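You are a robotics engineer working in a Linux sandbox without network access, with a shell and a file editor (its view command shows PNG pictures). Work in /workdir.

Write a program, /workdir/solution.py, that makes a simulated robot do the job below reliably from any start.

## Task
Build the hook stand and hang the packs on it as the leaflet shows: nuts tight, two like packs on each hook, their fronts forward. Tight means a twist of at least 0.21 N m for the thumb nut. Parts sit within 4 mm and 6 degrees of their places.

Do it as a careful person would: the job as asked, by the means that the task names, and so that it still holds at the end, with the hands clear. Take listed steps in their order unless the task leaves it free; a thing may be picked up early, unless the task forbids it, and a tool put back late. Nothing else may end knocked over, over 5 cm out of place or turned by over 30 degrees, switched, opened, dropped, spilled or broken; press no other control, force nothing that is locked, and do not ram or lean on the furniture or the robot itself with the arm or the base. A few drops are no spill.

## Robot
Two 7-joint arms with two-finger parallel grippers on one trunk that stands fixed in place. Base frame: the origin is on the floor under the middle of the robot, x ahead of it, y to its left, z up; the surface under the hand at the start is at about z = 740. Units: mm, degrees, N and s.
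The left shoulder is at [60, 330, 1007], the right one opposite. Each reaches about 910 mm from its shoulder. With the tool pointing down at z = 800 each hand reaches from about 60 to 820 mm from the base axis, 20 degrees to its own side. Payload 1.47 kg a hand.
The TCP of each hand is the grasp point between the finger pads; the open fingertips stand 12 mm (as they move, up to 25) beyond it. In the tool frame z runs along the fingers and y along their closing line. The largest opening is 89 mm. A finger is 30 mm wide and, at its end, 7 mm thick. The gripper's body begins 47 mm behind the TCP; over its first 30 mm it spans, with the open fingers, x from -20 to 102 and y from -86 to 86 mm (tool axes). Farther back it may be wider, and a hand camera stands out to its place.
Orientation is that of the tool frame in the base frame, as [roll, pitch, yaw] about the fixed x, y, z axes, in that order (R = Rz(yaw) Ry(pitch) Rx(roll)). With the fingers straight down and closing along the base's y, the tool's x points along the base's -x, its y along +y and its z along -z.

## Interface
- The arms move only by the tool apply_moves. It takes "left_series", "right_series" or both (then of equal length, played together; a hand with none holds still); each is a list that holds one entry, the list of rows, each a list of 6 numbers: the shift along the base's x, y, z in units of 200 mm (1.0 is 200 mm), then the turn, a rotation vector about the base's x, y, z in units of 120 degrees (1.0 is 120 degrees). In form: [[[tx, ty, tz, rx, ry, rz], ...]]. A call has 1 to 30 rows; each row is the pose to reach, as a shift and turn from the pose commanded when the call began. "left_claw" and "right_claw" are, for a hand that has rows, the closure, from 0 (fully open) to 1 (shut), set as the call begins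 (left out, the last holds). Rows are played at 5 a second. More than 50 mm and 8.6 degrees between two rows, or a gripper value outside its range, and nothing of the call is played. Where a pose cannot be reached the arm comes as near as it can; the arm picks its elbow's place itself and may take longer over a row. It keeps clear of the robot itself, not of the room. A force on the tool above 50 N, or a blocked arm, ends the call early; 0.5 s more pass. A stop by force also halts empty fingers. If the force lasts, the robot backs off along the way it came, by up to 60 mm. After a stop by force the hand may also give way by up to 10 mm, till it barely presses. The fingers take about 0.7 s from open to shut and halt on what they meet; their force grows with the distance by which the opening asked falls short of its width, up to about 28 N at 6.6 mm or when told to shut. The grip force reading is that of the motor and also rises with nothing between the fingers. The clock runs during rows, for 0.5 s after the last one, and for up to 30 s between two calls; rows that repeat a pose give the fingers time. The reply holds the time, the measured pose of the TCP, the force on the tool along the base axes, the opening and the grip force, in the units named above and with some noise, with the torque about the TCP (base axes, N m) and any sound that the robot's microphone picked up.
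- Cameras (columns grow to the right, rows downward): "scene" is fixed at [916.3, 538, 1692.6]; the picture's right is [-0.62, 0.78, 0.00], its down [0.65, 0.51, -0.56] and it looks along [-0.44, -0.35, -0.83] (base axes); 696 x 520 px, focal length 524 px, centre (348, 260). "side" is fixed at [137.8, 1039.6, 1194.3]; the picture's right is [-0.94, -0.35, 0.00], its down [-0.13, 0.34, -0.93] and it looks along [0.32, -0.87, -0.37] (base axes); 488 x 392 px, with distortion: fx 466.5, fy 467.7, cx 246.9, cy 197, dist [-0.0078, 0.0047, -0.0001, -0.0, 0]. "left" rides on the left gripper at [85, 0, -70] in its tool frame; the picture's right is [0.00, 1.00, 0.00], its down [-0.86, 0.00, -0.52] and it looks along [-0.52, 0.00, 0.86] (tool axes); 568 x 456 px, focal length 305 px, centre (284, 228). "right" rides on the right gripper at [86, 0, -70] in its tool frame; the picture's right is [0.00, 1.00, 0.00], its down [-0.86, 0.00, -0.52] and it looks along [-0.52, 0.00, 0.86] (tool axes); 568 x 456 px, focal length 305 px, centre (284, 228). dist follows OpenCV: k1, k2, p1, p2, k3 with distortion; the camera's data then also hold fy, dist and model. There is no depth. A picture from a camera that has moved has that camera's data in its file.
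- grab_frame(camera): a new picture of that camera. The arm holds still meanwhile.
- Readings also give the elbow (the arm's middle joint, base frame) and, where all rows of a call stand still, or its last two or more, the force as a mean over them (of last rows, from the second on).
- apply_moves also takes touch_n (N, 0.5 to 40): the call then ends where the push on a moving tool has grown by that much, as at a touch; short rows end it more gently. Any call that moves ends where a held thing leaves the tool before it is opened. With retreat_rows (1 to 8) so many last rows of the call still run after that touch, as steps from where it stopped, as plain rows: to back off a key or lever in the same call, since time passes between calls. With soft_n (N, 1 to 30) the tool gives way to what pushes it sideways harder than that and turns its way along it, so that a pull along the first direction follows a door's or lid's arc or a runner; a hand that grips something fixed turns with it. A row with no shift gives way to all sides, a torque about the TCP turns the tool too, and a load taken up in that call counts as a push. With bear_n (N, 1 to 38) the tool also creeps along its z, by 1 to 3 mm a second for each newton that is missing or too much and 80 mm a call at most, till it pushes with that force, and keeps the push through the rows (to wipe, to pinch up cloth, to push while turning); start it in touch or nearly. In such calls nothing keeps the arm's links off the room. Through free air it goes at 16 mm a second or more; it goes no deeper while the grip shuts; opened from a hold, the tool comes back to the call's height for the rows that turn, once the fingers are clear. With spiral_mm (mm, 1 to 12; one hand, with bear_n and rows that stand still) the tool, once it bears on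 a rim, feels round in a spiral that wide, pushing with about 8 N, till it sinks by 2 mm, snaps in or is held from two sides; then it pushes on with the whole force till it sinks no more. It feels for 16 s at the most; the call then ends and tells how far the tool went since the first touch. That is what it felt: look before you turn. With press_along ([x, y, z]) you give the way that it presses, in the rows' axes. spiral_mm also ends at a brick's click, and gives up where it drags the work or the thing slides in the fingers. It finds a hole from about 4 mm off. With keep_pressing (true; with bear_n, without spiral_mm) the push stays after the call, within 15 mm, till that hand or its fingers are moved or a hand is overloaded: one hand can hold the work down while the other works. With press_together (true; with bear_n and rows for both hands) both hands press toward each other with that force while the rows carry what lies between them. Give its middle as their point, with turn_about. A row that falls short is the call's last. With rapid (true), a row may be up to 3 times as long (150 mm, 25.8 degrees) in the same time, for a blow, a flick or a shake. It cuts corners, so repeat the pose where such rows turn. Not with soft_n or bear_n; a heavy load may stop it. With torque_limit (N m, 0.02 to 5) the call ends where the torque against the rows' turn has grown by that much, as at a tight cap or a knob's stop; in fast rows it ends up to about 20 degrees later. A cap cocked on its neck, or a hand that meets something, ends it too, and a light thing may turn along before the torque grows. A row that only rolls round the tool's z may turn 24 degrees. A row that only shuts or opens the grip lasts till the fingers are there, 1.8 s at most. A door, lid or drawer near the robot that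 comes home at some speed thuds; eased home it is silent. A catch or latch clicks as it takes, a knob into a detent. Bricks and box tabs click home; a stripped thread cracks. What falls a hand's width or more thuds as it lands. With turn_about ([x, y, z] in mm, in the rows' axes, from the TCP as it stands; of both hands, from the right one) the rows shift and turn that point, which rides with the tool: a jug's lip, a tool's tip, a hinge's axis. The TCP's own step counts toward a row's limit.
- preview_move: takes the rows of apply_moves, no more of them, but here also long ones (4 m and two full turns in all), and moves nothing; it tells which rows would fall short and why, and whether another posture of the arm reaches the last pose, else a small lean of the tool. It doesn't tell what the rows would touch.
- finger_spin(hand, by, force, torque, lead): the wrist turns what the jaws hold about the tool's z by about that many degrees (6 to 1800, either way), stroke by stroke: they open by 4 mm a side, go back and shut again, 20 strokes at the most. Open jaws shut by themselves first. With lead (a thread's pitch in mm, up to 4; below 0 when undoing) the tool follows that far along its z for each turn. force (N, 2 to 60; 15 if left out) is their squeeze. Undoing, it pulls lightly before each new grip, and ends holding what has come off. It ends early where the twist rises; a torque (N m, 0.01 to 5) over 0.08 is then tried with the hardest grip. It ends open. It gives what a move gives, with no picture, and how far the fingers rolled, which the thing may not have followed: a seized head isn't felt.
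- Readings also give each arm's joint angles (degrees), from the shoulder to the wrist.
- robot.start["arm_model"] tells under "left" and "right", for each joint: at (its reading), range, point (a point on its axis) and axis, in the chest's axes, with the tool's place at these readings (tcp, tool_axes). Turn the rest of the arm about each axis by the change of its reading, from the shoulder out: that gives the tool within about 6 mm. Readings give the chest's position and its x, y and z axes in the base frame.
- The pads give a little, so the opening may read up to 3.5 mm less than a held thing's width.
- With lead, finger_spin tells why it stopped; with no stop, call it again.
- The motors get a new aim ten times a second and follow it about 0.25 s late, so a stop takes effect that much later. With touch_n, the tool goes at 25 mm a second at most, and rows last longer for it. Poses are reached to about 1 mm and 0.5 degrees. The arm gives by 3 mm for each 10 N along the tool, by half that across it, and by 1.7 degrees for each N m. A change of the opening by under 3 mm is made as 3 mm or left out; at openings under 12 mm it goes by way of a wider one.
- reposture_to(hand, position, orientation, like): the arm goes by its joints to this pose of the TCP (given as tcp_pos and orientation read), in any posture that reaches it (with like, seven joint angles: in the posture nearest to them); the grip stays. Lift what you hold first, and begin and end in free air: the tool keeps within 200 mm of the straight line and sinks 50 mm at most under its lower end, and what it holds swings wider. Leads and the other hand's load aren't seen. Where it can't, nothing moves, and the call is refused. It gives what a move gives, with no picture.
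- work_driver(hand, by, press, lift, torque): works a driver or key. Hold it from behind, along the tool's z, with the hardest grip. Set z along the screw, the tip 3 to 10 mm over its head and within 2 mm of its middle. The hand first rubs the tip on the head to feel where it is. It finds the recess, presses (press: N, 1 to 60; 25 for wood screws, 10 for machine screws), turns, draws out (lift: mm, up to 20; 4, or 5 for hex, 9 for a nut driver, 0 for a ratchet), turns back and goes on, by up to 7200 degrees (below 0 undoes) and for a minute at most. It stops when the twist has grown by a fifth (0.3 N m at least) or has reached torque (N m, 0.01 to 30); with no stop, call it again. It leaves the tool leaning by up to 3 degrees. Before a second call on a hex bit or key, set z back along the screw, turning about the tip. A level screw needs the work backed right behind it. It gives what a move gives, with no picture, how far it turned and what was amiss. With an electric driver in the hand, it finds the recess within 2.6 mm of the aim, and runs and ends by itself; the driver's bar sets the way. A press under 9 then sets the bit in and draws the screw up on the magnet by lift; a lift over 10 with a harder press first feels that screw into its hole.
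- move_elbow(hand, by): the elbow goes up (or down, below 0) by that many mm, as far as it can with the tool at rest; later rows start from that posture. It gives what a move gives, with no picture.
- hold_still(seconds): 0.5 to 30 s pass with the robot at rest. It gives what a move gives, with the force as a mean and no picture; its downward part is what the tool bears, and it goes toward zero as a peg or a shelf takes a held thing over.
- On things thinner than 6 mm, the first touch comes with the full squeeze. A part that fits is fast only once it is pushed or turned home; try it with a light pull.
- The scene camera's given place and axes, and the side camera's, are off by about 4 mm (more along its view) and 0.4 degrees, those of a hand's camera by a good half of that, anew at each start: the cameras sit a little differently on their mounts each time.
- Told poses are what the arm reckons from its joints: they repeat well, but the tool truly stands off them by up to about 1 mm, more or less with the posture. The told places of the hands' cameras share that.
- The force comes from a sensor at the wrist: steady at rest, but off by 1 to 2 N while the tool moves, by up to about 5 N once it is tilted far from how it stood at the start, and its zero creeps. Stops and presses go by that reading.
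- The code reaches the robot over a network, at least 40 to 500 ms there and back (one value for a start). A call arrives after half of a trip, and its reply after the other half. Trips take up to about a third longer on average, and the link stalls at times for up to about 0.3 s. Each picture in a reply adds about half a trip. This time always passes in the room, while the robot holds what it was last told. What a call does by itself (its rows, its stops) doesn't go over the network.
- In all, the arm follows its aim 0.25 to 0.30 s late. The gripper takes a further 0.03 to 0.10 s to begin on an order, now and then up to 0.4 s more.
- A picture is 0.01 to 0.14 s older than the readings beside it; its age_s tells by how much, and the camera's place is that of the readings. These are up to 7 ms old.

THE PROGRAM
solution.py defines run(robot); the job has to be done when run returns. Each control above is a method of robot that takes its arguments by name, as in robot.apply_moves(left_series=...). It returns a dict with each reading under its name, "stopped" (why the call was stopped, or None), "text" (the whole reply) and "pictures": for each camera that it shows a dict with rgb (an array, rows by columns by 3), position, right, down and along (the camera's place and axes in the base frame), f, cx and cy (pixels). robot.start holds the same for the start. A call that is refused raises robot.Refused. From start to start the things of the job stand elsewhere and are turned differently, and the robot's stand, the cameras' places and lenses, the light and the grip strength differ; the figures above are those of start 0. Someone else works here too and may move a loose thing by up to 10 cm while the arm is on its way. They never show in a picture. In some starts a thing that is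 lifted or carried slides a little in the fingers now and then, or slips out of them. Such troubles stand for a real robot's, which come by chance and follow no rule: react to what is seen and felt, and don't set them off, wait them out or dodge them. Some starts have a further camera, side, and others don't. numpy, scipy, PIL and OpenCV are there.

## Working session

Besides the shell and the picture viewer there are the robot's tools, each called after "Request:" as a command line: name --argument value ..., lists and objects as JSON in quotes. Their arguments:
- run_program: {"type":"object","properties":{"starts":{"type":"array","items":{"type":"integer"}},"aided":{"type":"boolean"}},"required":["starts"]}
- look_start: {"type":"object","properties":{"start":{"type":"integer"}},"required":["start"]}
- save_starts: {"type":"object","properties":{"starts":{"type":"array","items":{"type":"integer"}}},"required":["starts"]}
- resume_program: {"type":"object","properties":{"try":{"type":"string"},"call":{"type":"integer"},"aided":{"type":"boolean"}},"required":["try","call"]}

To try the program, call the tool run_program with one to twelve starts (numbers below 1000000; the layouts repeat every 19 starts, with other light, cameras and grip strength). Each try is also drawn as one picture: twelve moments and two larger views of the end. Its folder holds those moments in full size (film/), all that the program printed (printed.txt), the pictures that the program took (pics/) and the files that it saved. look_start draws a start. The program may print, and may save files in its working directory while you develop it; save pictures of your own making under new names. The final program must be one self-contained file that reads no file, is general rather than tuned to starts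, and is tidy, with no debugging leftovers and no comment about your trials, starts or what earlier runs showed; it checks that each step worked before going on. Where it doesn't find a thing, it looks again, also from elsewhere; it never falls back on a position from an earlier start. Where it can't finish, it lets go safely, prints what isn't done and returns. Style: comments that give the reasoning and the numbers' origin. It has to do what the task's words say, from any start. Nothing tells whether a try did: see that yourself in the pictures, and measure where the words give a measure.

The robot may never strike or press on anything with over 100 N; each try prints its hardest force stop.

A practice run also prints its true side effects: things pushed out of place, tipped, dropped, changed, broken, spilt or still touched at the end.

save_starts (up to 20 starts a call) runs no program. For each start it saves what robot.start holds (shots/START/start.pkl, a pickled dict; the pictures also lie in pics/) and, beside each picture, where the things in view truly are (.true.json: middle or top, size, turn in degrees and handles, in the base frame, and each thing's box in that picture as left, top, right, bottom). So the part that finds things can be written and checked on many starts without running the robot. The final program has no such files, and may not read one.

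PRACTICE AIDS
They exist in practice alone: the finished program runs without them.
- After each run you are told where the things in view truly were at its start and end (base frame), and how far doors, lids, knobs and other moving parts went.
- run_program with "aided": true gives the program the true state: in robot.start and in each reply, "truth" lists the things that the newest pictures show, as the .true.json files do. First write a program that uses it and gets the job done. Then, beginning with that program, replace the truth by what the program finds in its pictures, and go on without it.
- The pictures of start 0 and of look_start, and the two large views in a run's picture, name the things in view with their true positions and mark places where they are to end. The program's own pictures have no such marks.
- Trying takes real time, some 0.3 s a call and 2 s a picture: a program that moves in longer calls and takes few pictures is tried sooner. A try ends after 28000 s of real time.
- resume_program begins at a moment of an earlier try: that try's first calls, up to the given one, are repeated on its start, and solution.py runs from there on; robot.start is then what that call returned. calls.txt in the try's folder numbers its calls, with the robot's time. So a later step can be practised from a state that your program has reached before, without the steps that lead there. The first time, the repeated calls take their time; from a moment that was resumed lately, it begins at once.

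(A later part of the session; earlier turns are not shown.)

View /tmp/m0.png

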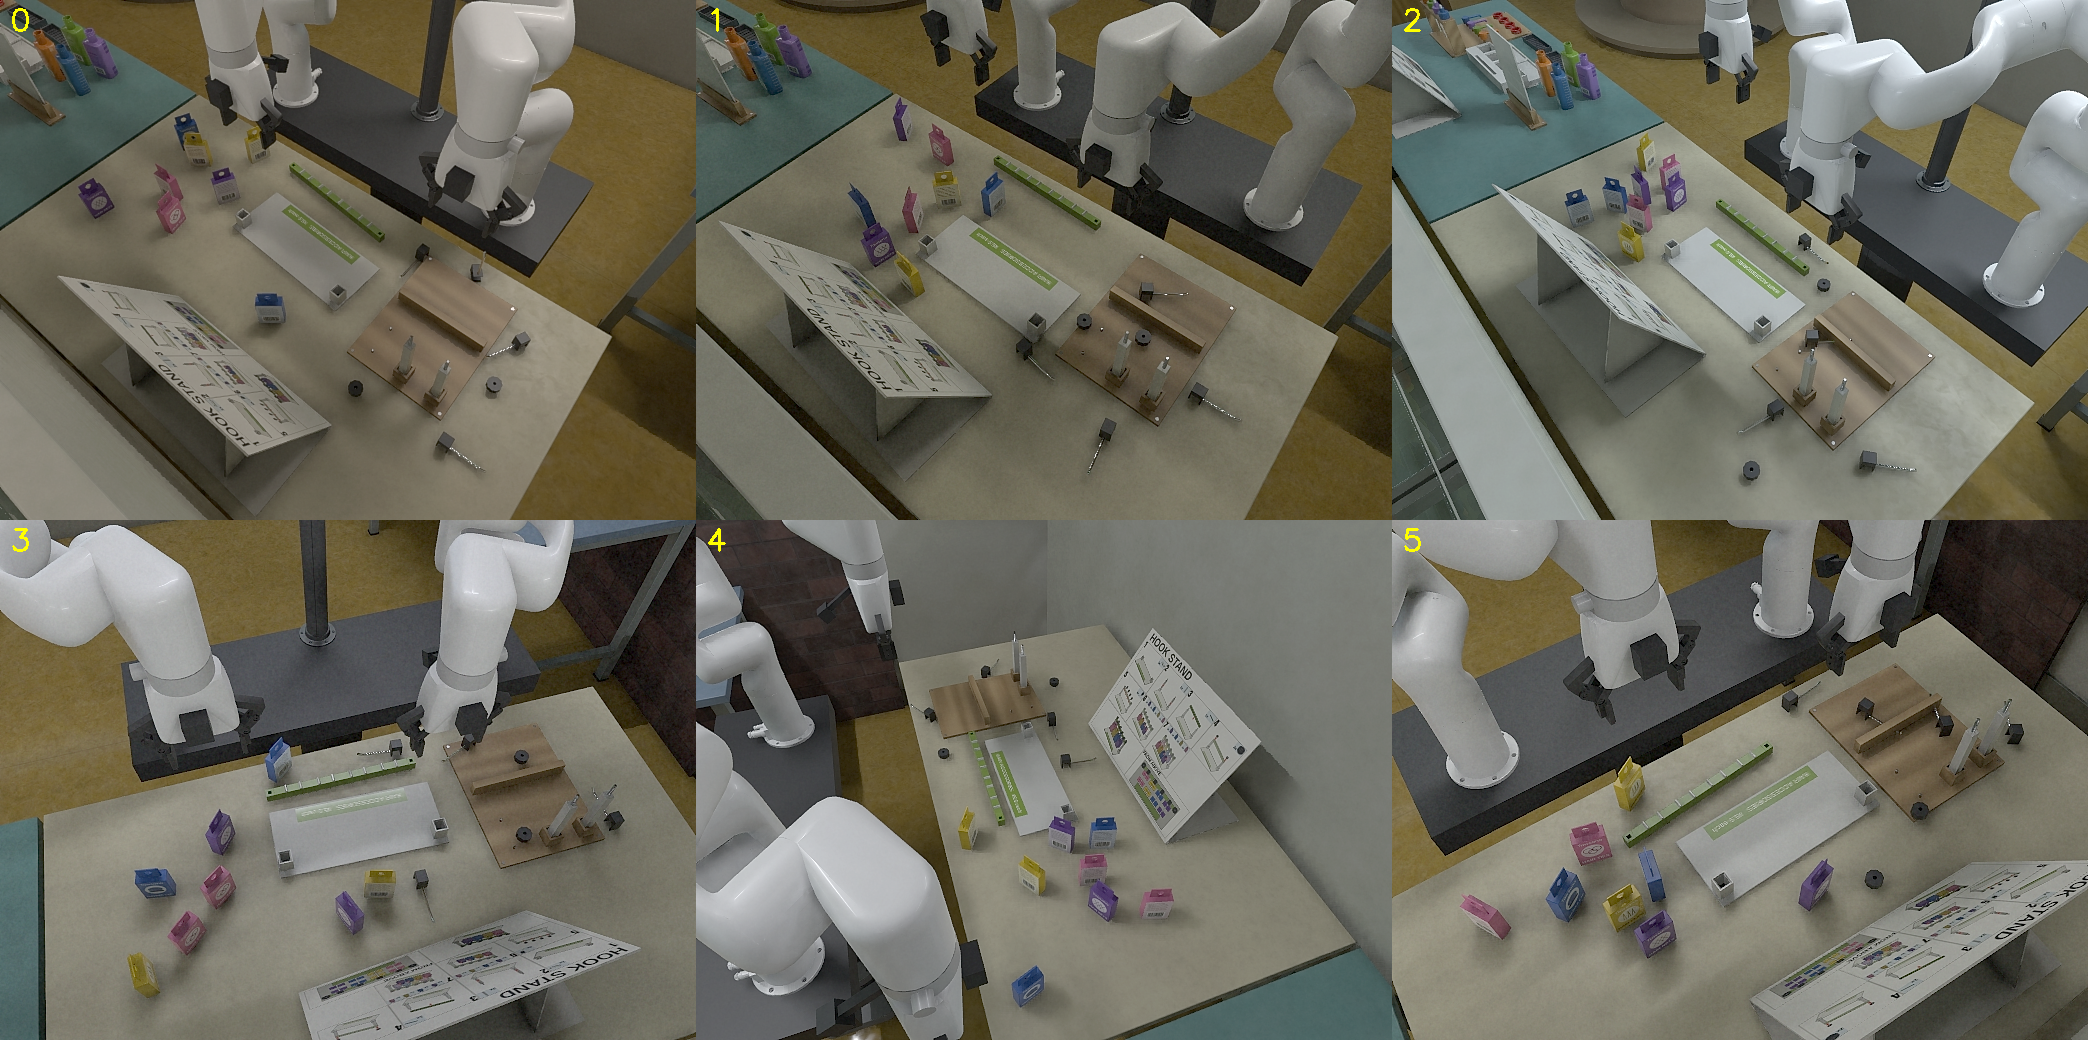

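View /tmp/m1.png

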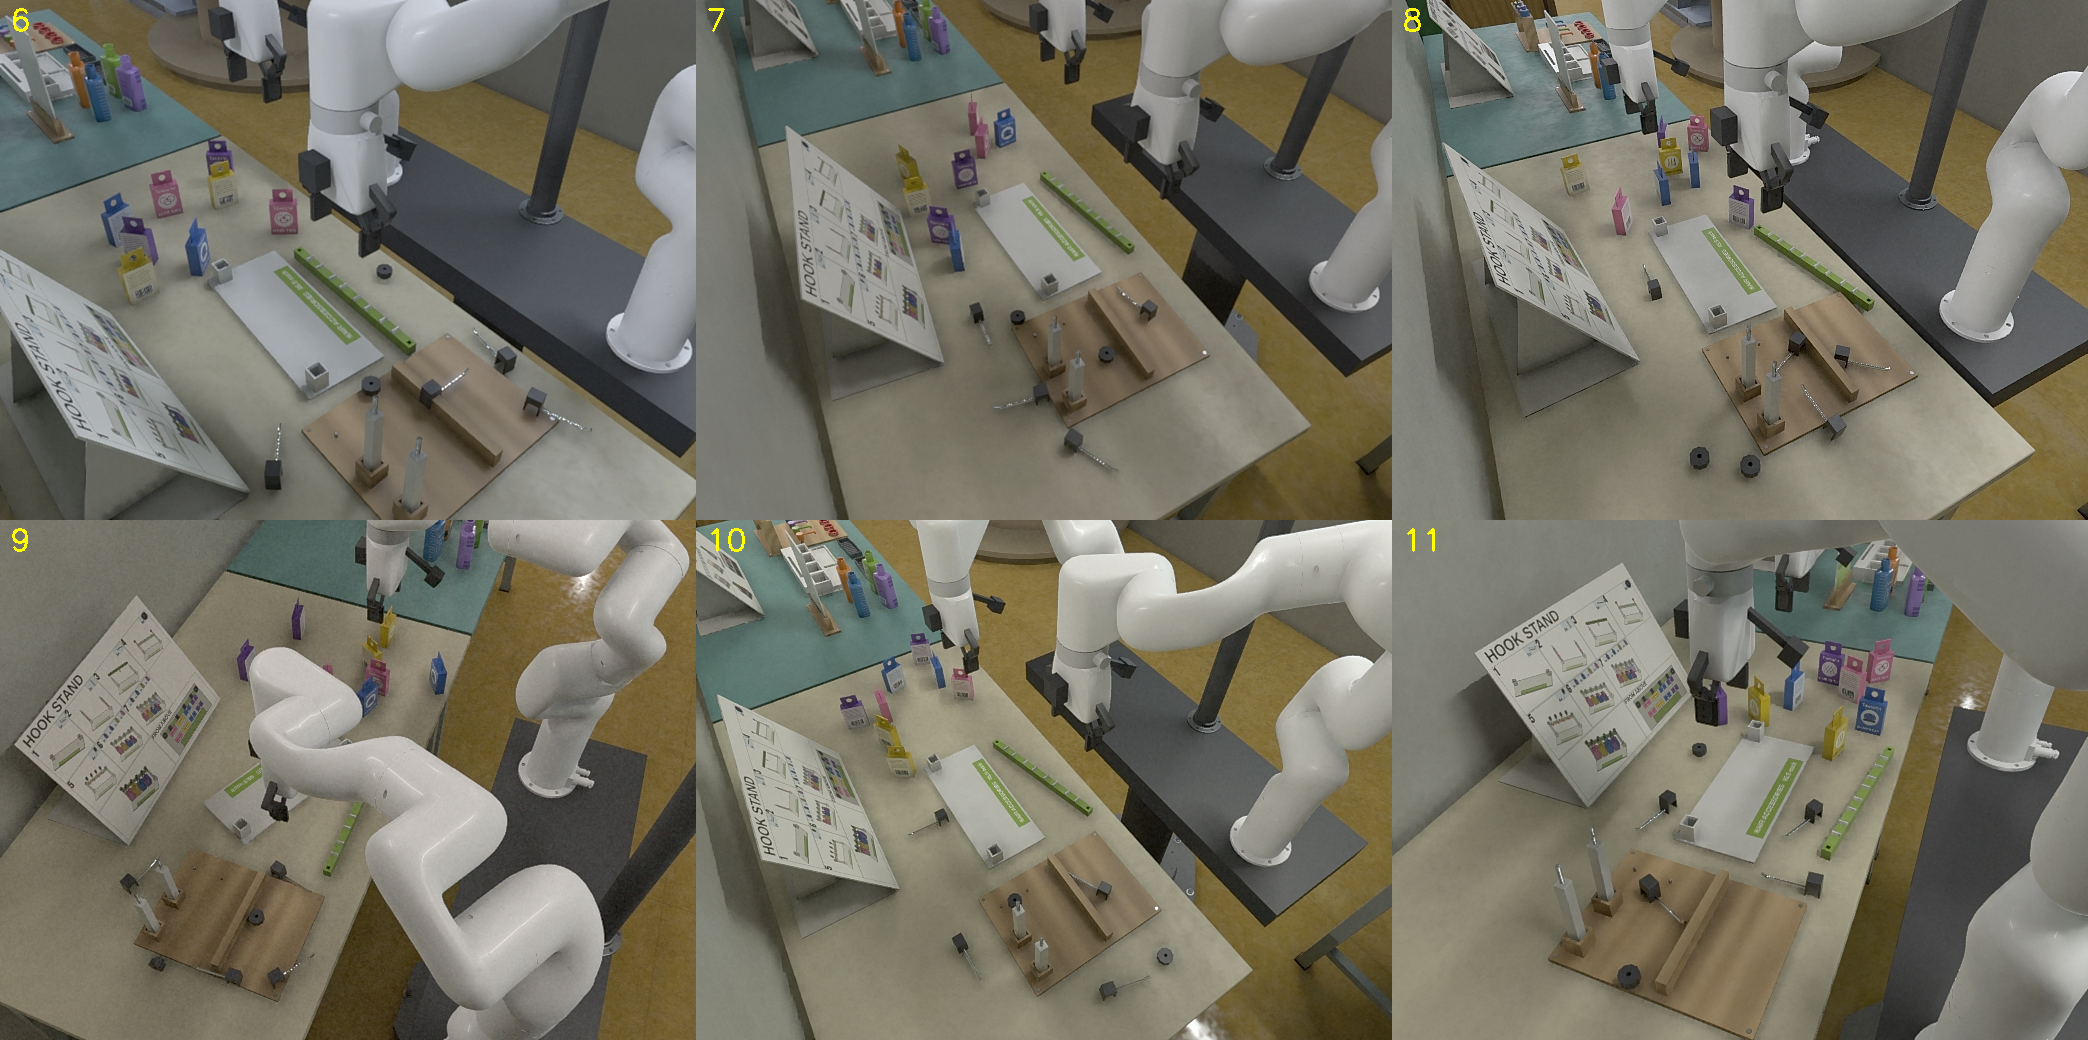

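View /tmp/m2.png

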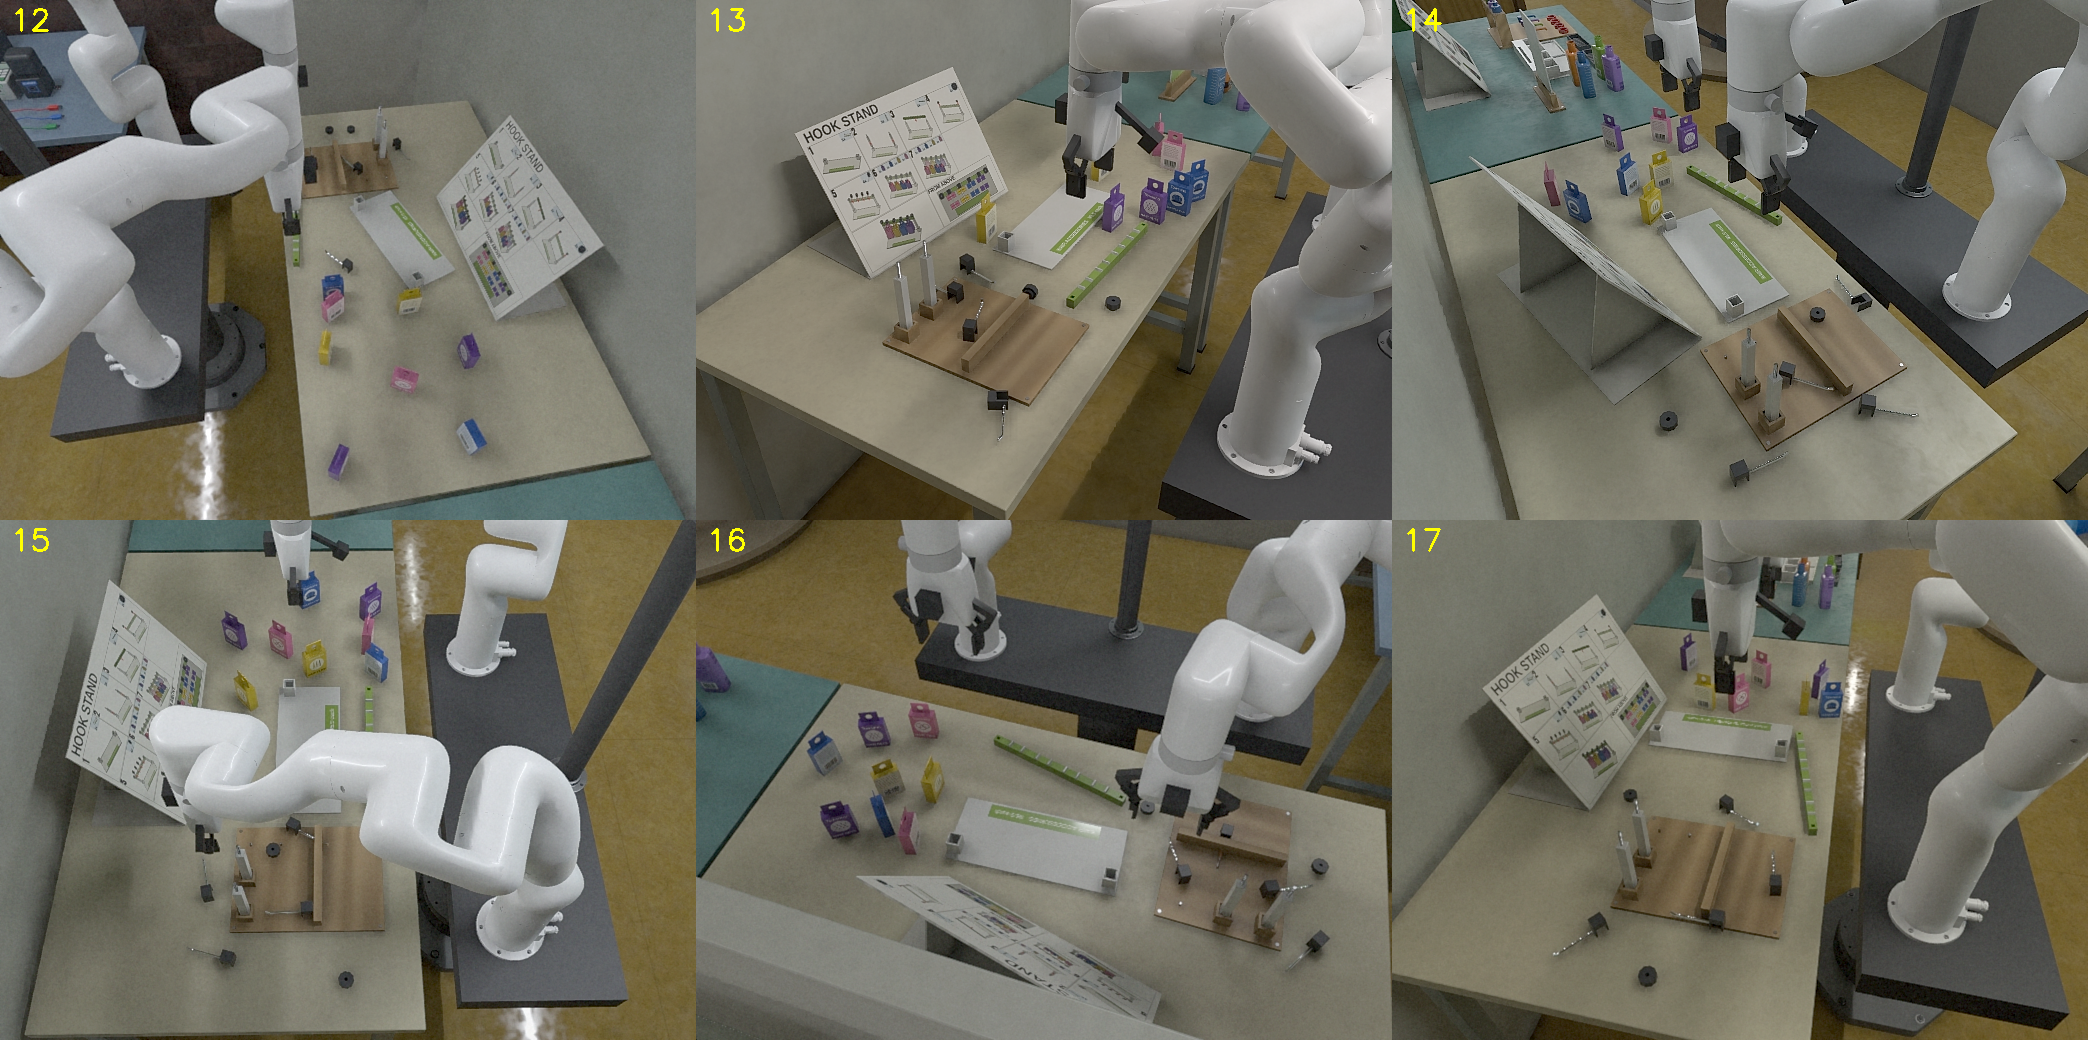

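```bash
mkdir -p /workdir/dev; cd /workdir; cat > dev/explib.py <<'E'
import numpy as np, cv2, pickle, time
from scipy.spatial.transform import Rotation as Rot
def Rm(rpy): return Rot.from_euler('xyz',rpy,degrees=True).as_matrix()
def rz(a): return Rot.from_euler('z',a,degrees=True).as_matrix()
def ry(a): return Rot.from_euler('y',a,degrees=True).as_matrix()
def rx(a): return Rot.from_euler('x',a,degrees=True).as_matrix()
DOWN=np.diag([-1.,1,-1])
class Arm:
    def __init__(s,robot,h):
        s.r=robot; s.h=h
        s.p=np.array(robot.start[h+'_tcp_pos']); s.R=Rm(robot.start[h+'_orientation'])
    def go(s,p,R=None,claw=None,step=40,**kw):
        p=np.array(p,float); R=s.R if R is None else R
        rv=Rot.from_matrix(R@s.R.T).as_rotvec(degrees=True); d=p-s.p
        n=int(max(1,np.ceil(np.linalg.norm(d)/step),np.ceil(np.linalg.norm(rv)/8)))
        rows=[list(d*(i+1)/n/200)+list(rv*(i+1)/n/120) for i in range(n)]
        a={s.h+'_series':[rows]}
        if claw is not None: a[s.h+'_claw']=claw
        r=s.r.apply_moves(**a,**kw)
        s.p=p; s.R=R
        e=np.array(r[s.h+'_tcp_pos'])
        if r['stopped'] or np.linalg.norm(e-p)>2:
            print('!!',r['stopped'],p,e); s.p=e; s.R=Rm(r[s.h+'_orientation'])
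        return r
    def look(s,target,dist,yaw=0,tilt=0):
        # camera looks at target; tilt = tool's forward lean
        R=rz(yaw)@ry(-tilt)@DOWN
        along=R@np.array([-.518,0,.855]); c=np.array(target)-along*dist
        s.go(c-R@np.array([85.5,0,-70]),R)
        return s.r.grab_frame(camera=s.h)
E
cat dev/explib.py > solution.py; cat >> solution.py <<'E'
def run(robot):
    L=Arm(robot,'left'); R=Arm(robot,'right')
    print(robot.start.get('truth'))
    t=time.time()
    r=R.go(R.p+[0,0,20]); print(time.time()-t); print(r['text']); print(r.keys(), list(r['pictures']))
    t=time.time()
    r=R.look([780,80,860],330,0,20); print(time.time()-t);print(r['text']);print(r.keys(), list(r['pictures']))
    R.look([740,20,800],230,0,15)
    R.look([740,140,800],230,0,15)
    R.look([790,140,900],230,0,20)
    R.look([790,20,900],230,0,20)
    R.look([830,80,950],230,0,20)
    R.go([400,-200,1050],DOWN)
    R.look([530,-300,790],230,0,0)
    L.look([393,506,750],170,0,0)
    L.look([341,254,750],170,0,0)
    L.look([330,100,750],170,0,0)
    L.look([500,180,760],170,0,0)
    L.go([450,300,1050])
    L.look([555,415,880],170,0,0)
E
```

```text
(no output)
```

Request:
run_program --starts '[0]' --aided true

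```text
start 0: the program ran to its end; ended at 29 s after 27 calls; force stops 0; side effects: none; picture: runs/003_start0/film.png
truly, at the start (base frame, mm): hook stand base middle [447.0, 38.0, 759.0], turned -94.0 degrees; square post middle [555.0, 450.0, 827.0], turned -90.0 degrees; square post middle [555.0, 380.0, 827.0], turned -90.0 degrees; crossbar middle [303.0, 8.0, 752.0], turned 83.0 degrees; saddle hook middle [393.0, 506.0, 756.0], turned 62.0 degrees; hair tie pack middle [525.0, -310.0, 789.0], turned -88.0 degrees; hair tie pack middle [579.0, -237.0, 789.0], turned -169.0 degrees; saddle hook middle [275.0, 373.0, 787.0], turned 128.0 degrees; hair clip pack middle [408.0, -336.0, 789.0], turned -56.0 degrees; hair clip pack middle [305.0, -235.0, 789.0], turned -17.0 degrees; saddle hook middle [615.0, 546.0, 756.0], turned -179.0 degrees; shower cap pack middle [380.0, -403.0, 789.0], turned 156.0 degrees; shower cap pack middle [618.0, 102.0, 789.0], turned -51.0 degrees; saddle hook middle [341.0, 254.0, 756.0], turned 88.0 degrees; hair net pack middle [657.0, -403.0, 789.0], turned 173.0 degrees; hair net pack middle [448.0, -199.0, 789.0], turned -28.0 degrees
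truly, at the end (base frame, mm): hook stand base middle [447.0, 38.0, 759.0], turned -94.0 degrees; square post middle [555.0, 450.0, 827.0], turned -90.0 degrees; square post middle [555.0, 380.0, 827.0], turned -90.0 degrees; crossbar middle [303.0, 8.0, 752.0], turned 83.0 degrees; saddle hook middle [393.0, 506.0, 756.0], turned 62.0 degrees; hair tie pack middle [525.0, -310.0, 789.0], turned -88.0 degrees; hair tie pack middle [579.0, -237.0, 789.0], turned -169.0 degrees; saddle hook middle [275.0, 373.0, 787.0], turned 128.0 degrees; hair clip pack middle [408.0, -336.0, 789.0], turned -56.0 degrees; hair clip pack middle [305.0, -235.0, 789.0], turned -17.0 degrees; saddle hook middle [615.0, 546.0, 756.0], turned -179.0 degrees; shower cap pack middle [380.0, -403.0, 789.0], turned 156.0 degrees; shower cap pack middle [618.0, 102.0, 789.0], turned -51.0 degrees; saddle hook middle [341.0, 254.0, 756.0], turned 88.0 degrees; hair net pack middle [657.0, -403.0, 789.0], turned 173.0 degrees; hair net pack middle [448.0, -199.0, 789.0], turned -28.0 degrees
 [305.0, -235.0, 789.0], 'size': [52.0, 22.0, 98.0], 'yaw': -17.0, 'tilt': 0, 'foot_top_z': [740.0, 838.0]}, {'name': 'saddle hook', 'centre': [615.0, 546.0, 756.0], 'size': [20.0, 95.0, 32.0], 'yaw': -179.0, 'tilt': 0, 'foot_top_z': [740.0, 772.0]}, {'name': 'shower cap pack', 'centre': [380.0, -403.0, 789.0], 'size': [52.0, 22.0, 98.0], 'yaw': 156.0, 'tilt': 0, 'foot_top_z': [740.0, 838.0]}, {'name': 'shower cap pack', 'centre': [618.0, 102.0, 789.0], 'size': [52.0, 22.0, 98.0], 'yaw': -51.0, 'tilt': 0, 'foot_top_z': [740.0, 838.0]}, {'name': 'saddle hook', 'centre': [341.0, 254.0, 756.0], 'size': [20.0, 95.0, 32.0], 'yaw': 88.0, 'tilt': 0, 'foot_top_z': [740.0, 772.0]}, {'name': 'hair net pack', 'centre':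 [657.0, -403.0, 789.0], 'size': [52.0, 22.0, 98.0], 'yaw': 173.0, 'tilt': 0, 'foot_top_z': [740.0, 838.0]}, {'name': 'hair net pack', 'centre': [448.0, -199.0, 789.0], 'size': [52.0, 22.0, 98.0], 'yaw': -28.0, 'tilt': 0, 'foot_top_z': [740.0, 838.0]}]
1.4369499683380127
t: 0.8
left_tcp_pos: [402.0, 352.1, 1060.2]
left_orientation: [-179.9, 0.1, 180.0]
left_wrist_force: [0.0, -0.1, 0.1]
left_wrist_torque: [0.0, 0.0, 0.01]
left_opening: 88.9
left_grasp_force: 0.0
left_joint angles: [-62.7, -40.1, 42.0, 125.6, 25.7, 86.7, 150.4]
left_elbow: [17.9, 173.2, 1256.2]
right_tcp_pos: [459.6, -54.0, 1064.5]
right_orientation: [179.9, 0.0, 180.0]
right_wrist_force: [0.1, 0.2, 0.0]
right_wrist_torque: [-0.03, 0.03, 0.01]
right_opening: 88.9
right_grasp_force: 0.1
right_joint angles: [30.8, 1.2, 3.9, 99.6, 0.0, 79.2, -145.3]
right_elbow: [107.8, -297.0, 1299.1]
right joints allow a turn about the tool's z of: [320.0, -30.0]
chest position: [0.2, 0.1, 1007.1]
chest axes: [[1.0, 0.0, 0.0], [0.0, 1.0, 0.0], [0.0, 0.0, 1.0]]
dict_keys(['stopped', 'text', 't', 'left_tcp_pos', 'left_orientation', 'left_wrist_force', 'left_wrist_torque', 'left_opening', 'left_grasp_force', 'left_joint angles', 'left_elbow', 'right_tcp_pos', 'right_orientation', 'right_wrist_force', 'right_wrist_torque', 'right_opening', 'right_grasp_force', 'right_joint angles', 'right_elbow', "right joints allow a turn about the tool's z of", 'chest position', 'chest axes', 'truth', 'pictures']) []
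3.9133150577545166
taken
dict_keys(['stopped', 'text', 'taken', 'truth', 'pictures']) ['right']
!! None [674.72682314 140.         913.62783322] [673.7 119.4 912.9]
!! None [ 715.07188908  140.         1007.5065128 ] [673.9 119.  914.8]
!! None [ 755.07188908   80.         1057.5065128 ] [ 723.5   32.5 1018.7]
```

```bash
cd /workdir; ls runs/003_start0 runs/003_start0/pics; cat runs/003_start0/calls.txt | head -30; cat > dev/sheet.py <<'E'
import cv2,numpy as np,sys,glob
# sheet.py out cols scale [r] files...
out=sys.argv[1]; cols=int(sys.argv[2]); sc=float(sys.argv[3]); fs=sys.argv[4:]
rot=False
if fs[0]=='r': rot=True; fs=fs[1:]
ims=[]
for f in fs:
    im=cv2.imread(f); im=(255*(im/255.)**0.7).astype(np.uint8)
    if rot: im=im[::-1,::-1].copy()
    im=cv2.resize(im,None,fx=sc,fy=sc,interpolation=cv2.INTER_CUBIC if sc>1 else cv2.INTER_AREA)
    cv2.putText(im,f.split('/')[-1][:-4],(5,18),0,.55,(0,255,255),1); ims.append(im)
h=max(i.shape[0] for i in ims); w=max(i.shape[1] for i in ims)
ims=[cv2.copyMakeBorder(i,0,h-i.shape[0],0,w-i.shape[1],0) for i in ims]
while len(ims)%cols: ims.append(ims[0]*0)
cv2.imwrite(out,np.vstack([np.hstack(ims[i:i+cols]) for i in range(0,len(ims),cols)]))
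E
python3 dev/sheet.py /tmp/a.png 2 1.7 r $(ls runs/003_start0/pics/*right.png | sed -n '1p;2p;3p;5p')
```

```text
runs/003_start0:
calls.txt
film
film.png
pics
printed.txt
solution.py

runs/003_start0/pics:
000_left.json
000_left.png
000_right.json
000_right.png
000_scene.json
000_scene.png
000_side.json
000_side.png
003_right.json
003_right.png
006_right.json
006_right.png
008_right.json
008_right.png
010_right.json
010_right.png
012_right.json
012_right.png
015_right.json
015_right.png
018_right.json
018_right.png
021_left.json
021_left.png
023_left.json
023_left.png
026_left.json
026_left.png
028_left.json
028_left.png
032_left.json
032_left.png
1 0.8 s apply_moves
2 3.5 s apply_moves
3 3.7 s grab_frame
4 6.0 s apply_moves
5 6.2 s grab_frame
6 7.8 s apply_moves
7 7.9 s grab_frame
8 8.8 s apply_moves
9 8.9 s grab_frame
10 10.5 s apply_moves
11 10.6 s grab_frame
12 11.7 s apply_moves
13 11.8 s grab_frame
14 14.9 s apply_moves
15 16.6 s apply_moves
16 16.7 s grab_frame
17 19.1 s apply_moves
18 19.2 s grab_frame
19 21.4 s apply_moves
20 21.5 s grab_frame
21 23.1 s apply_moves
22 23.2 s grab_frame
23 25.0 s apply_moves
24 25.1 s grab_frame
25 27.2 s apply_moves
26 28.9 s apply_moves
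27 29.0 s grab_frame
```

View /tmp/a.png

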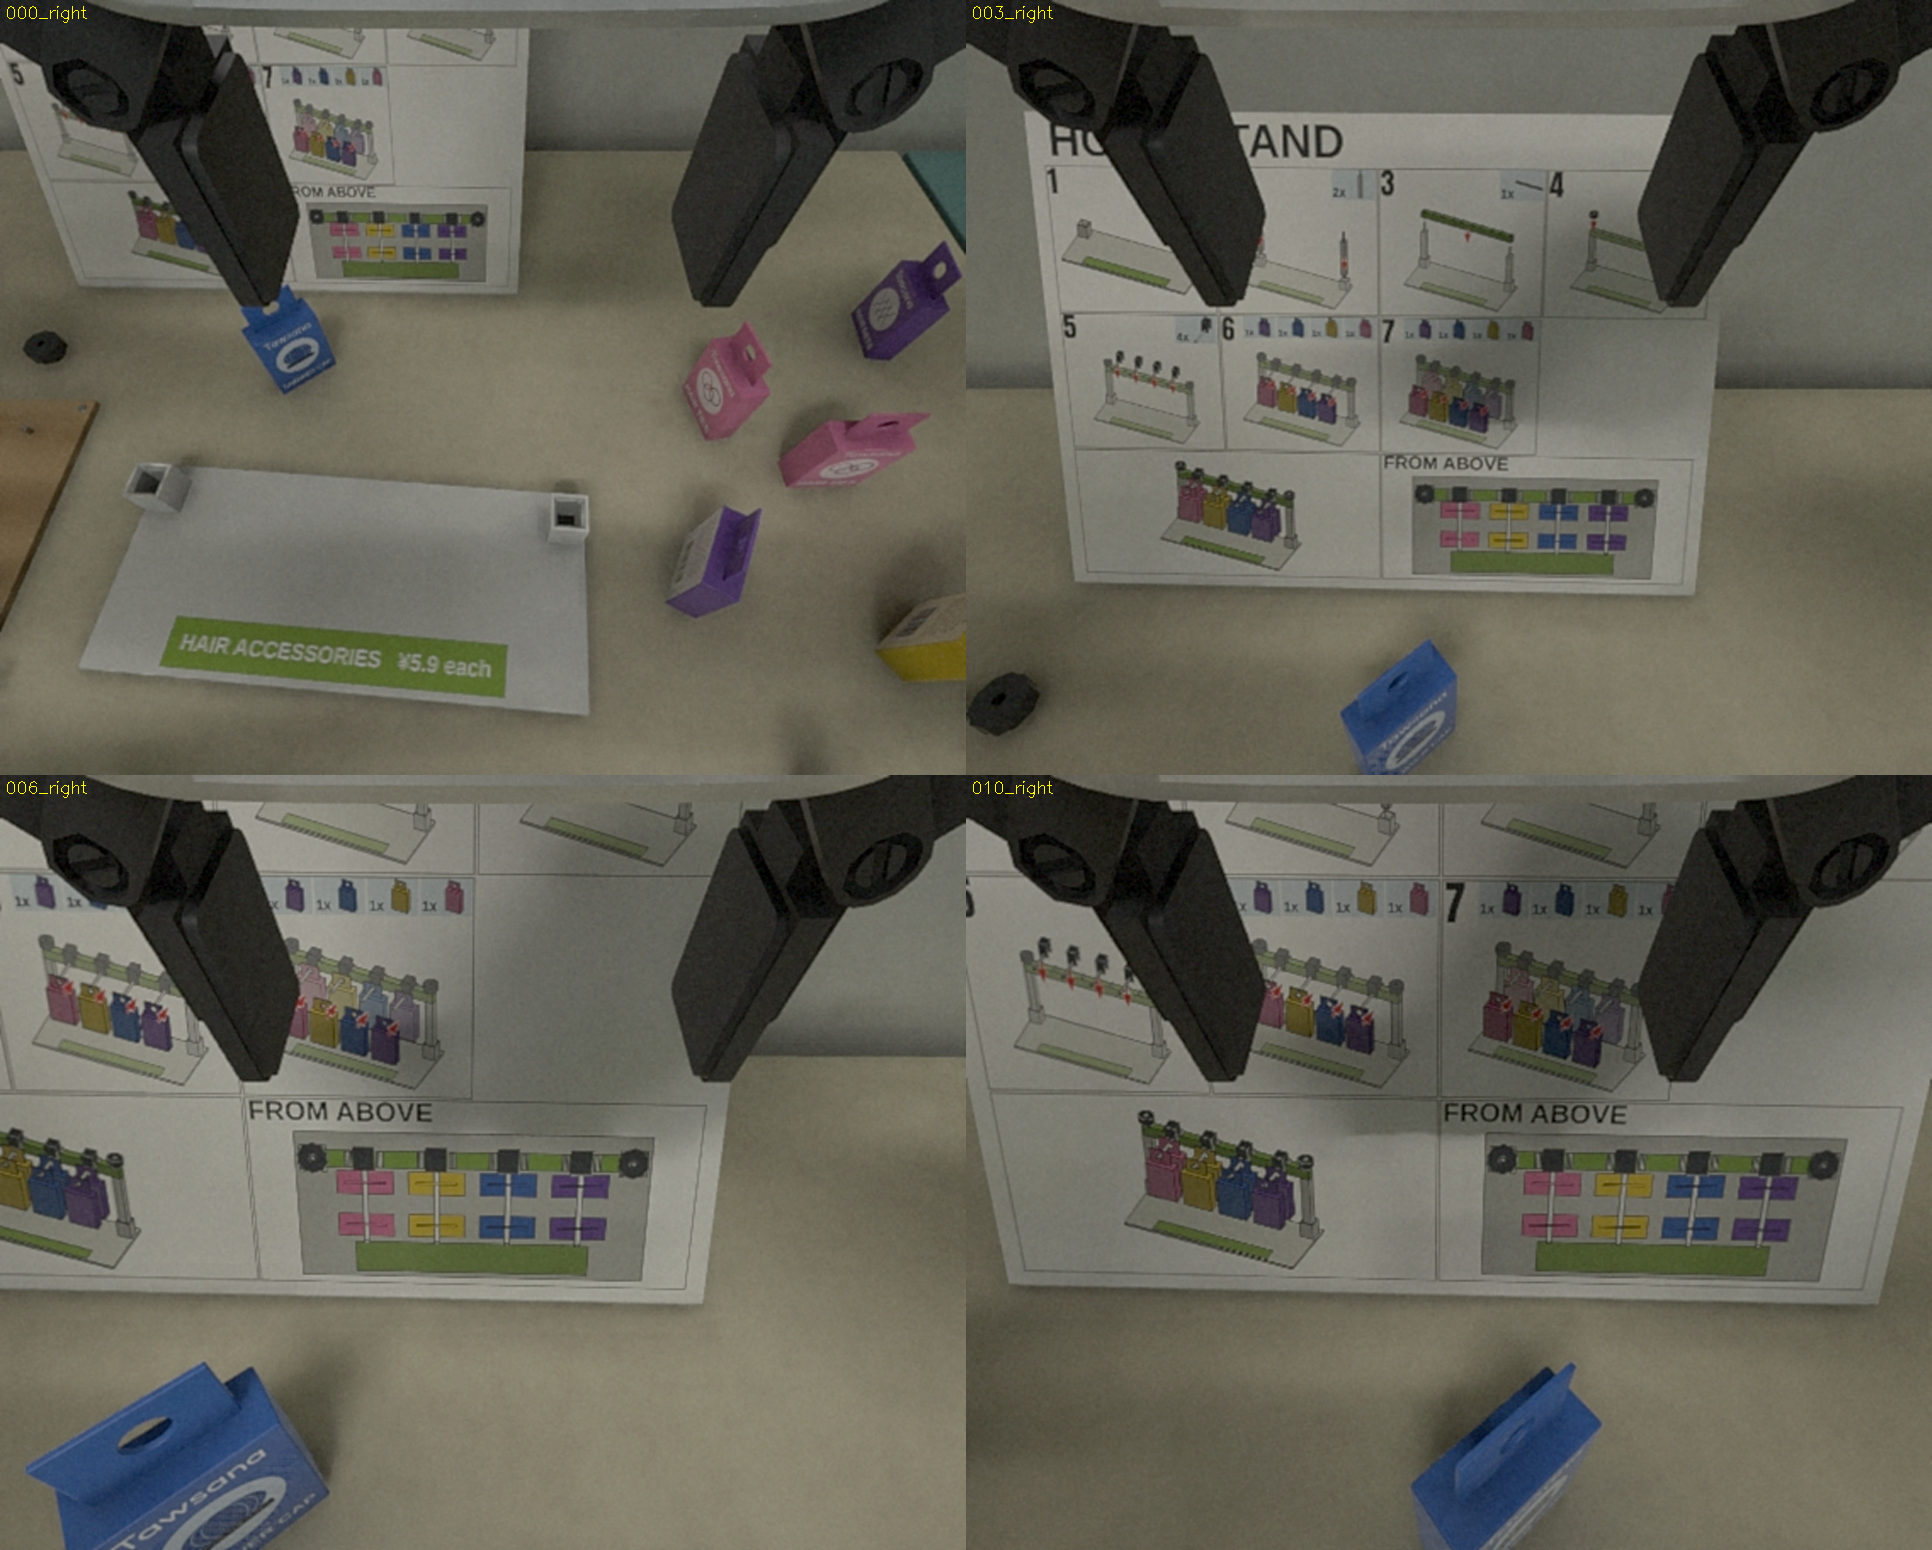

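```bash
cd /workdir; python3 dev/sheet.py /tmp/a.png 3 1.2 r runs/003_start0/pics/{018_right,021_left,023_left,026_left,028_left,032_left}.png
```

```text
(no output)
```

View /tmp/a.png

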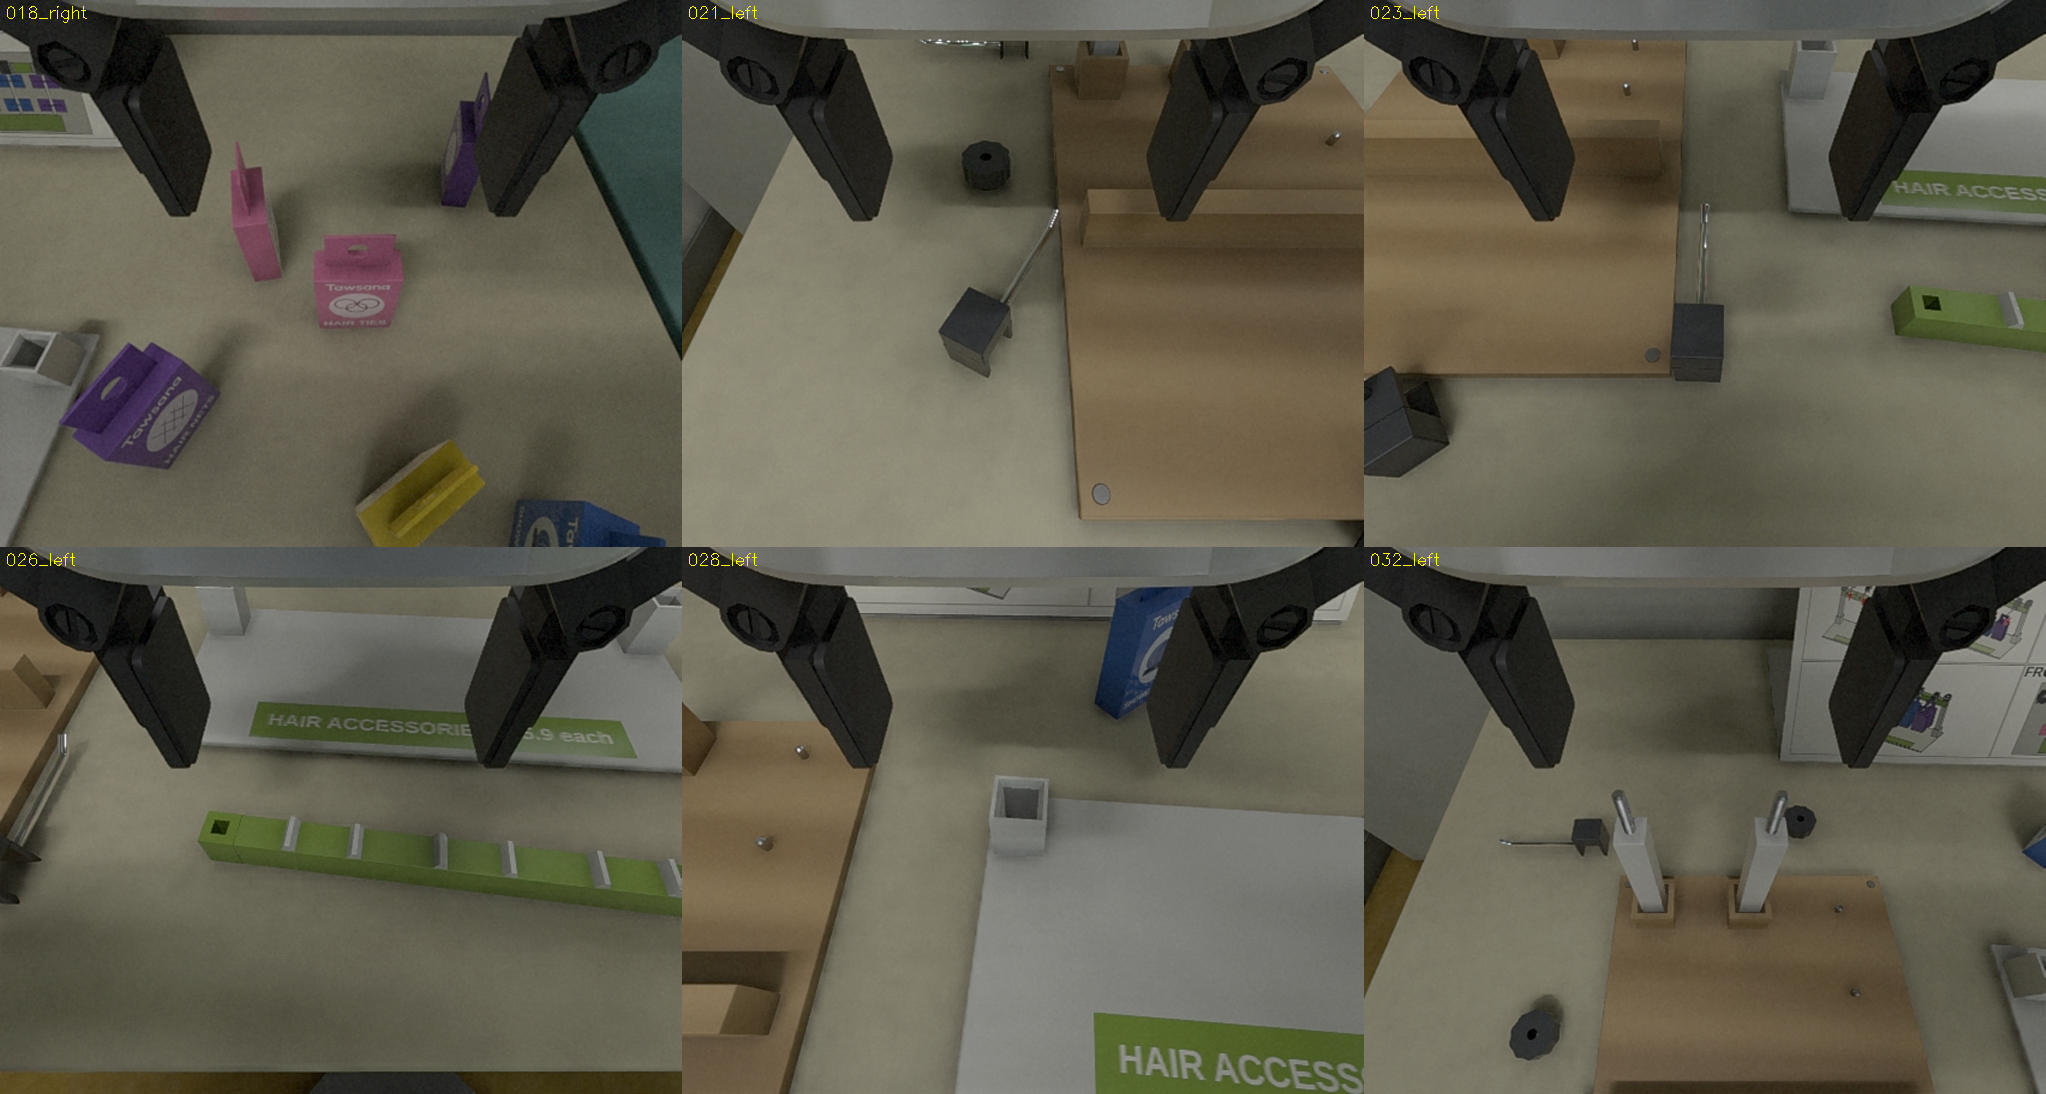

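View /workdir/runs/003_start0/film.png

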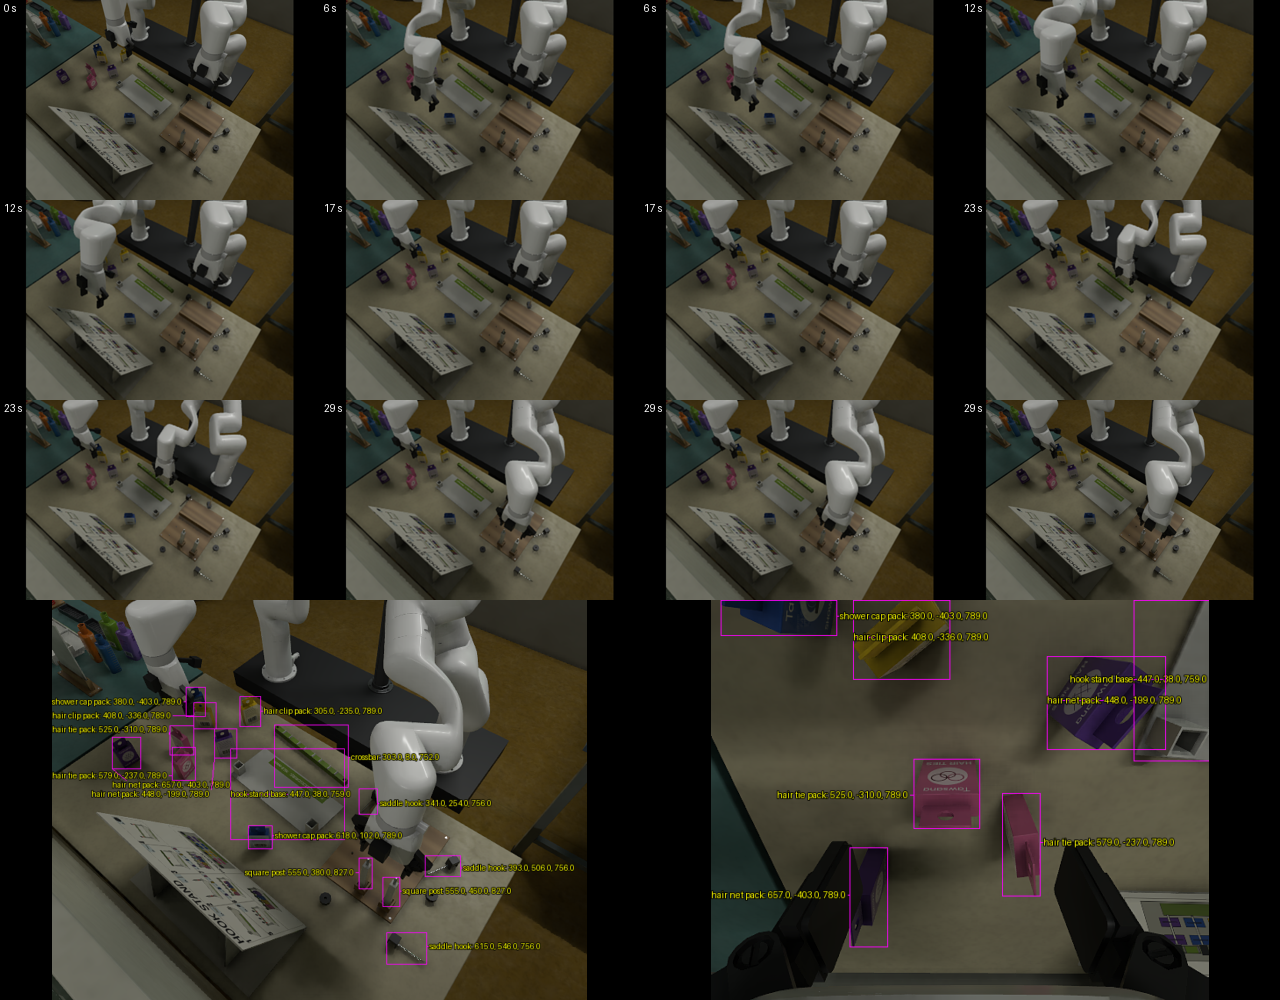

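```bash
cd /workdir
cat dev/explib.py > solution.py; cat >> solution.py <<'E'
def run(robot):
    L=Arm(robot,'left'); R=Arm(robot,'right'); log=[]
    def look(A,tag,t,d,yaw,tilt):
        Rr=rz(yaw)@ry(-tilt)@DOWN
        p=np.array(t)-Rr@np.array([-.518,0,.855])*d-Rr@np.array([85.5,0,-70])
        go(A,p,yaw,tilt)
        snap(A,tag)
    def snap(A,tag):
        r=robot.hold_still(seconds=0.5)
        pic=robot.grab_frame(camera=A.h)['pictures'][A.h]
        log.append(dict(tag=tag,hand=A.h,pic=pic,read={k:v for k,v in r.items() if k!='pictures'}))
    def go(A,p,yaw,tilt,claw=None):
        y0,t0=getattr(A,'yt',(0,0)); p0=A.p.copy()
        n=int(np.ceil(abs(yaw-y0)/150))or 1
        for i in range(1,n+1):
            A.go(p0+(np.array(p)-p0)*i/n,rz(y0+(yaw-y0)*i/n)@ry(-(t0+(tilt-t0)*i/n))@DOWN,claw=claw)
        A.yt=(yaw,tilt)
    go(R,[400,-400,1050],0,0)
    r=robot.reposture_to(hand='left',position=[420,200,1000],orientation=[180,0,180],like=[20,-10,0,120,0,70,-160]); print(r['text'])
    L.p=np.array(r['left_tcp_pos']); L.R=Rm(r['left_orientation'])
    print(robot.preview_move(left_series=[[[0,0,0,0,0,-.5],[3,0,0,0,0,-.5],[0,0,0,0,0,1]]]))
    for yaw,tilt in [(0,0),(0,-25),(60,0),(120,0),(180,0),(240,0),(290,0)]:
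        look(L,'base',[430,100,745],260,yaw,tilt)
    for yaw,tilt in [(290,0),(180,0),(90,-10),(0,-28),(0,10)]:
        look(L,'socket',[505,180,770],150,yaw,tilt)
    for yaw,tilt in [(0,-28),(0,10),(90,10),(180,0)]:
        look(L,'bar',[318,130,760],150,yaw,tilt)
    look(L,'bar',[303,8,760],230,0,-28)
    go(L,[400,300,1000],0,0)
    for yaw,tilt in [(0,-28),(90,0),(90,20),(180,0),(270,0)]:
        look(L,'hookup',[275,373,785],190,yaw,tilt)
    for yaw,tilt in [(270,-10),(240,10),(150,0),(60,20),(60,-28)]:
        look(L,'hook',[400,505,755],160,yaw,tilt)
    go(L,[420,480,1000],60,0)
    for yaw,tilt in [(60,0),(60,-28),(90,25),(180,0),(270,10)]:
        look(L,'post',[555,415,880],190,yaw,tilt)
    go(L,[450,450,1050],90,0)
    for yaw,tilt in [(0,0),(0,-25),(-60,0),(-120,0),(-180,0),(-240,0),(-270,0)]:
        look(R,'base',[430,-20,745],270,yaw,tilt)
    go(R,[450,-250,1000],-270,0)
    for yaw,tilt in [(-270,0),(-180,0),(-90,10),(-20,-28),(-20,20)]:
        look(R,'pack',[525,-310,815],170,yaw,tilt)
    go(R,[550,-100,1000],0,0)
    look(R,'leaf',[745,-10,770],170,0,10)
    look(R,'leaf',[745,-10,770],150,0,15)
    go(R,[550,-100,1000],0,0)
    pickle.dump(log,open('exp1.pkl','wb'))
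E
```

```text
(no output)
```

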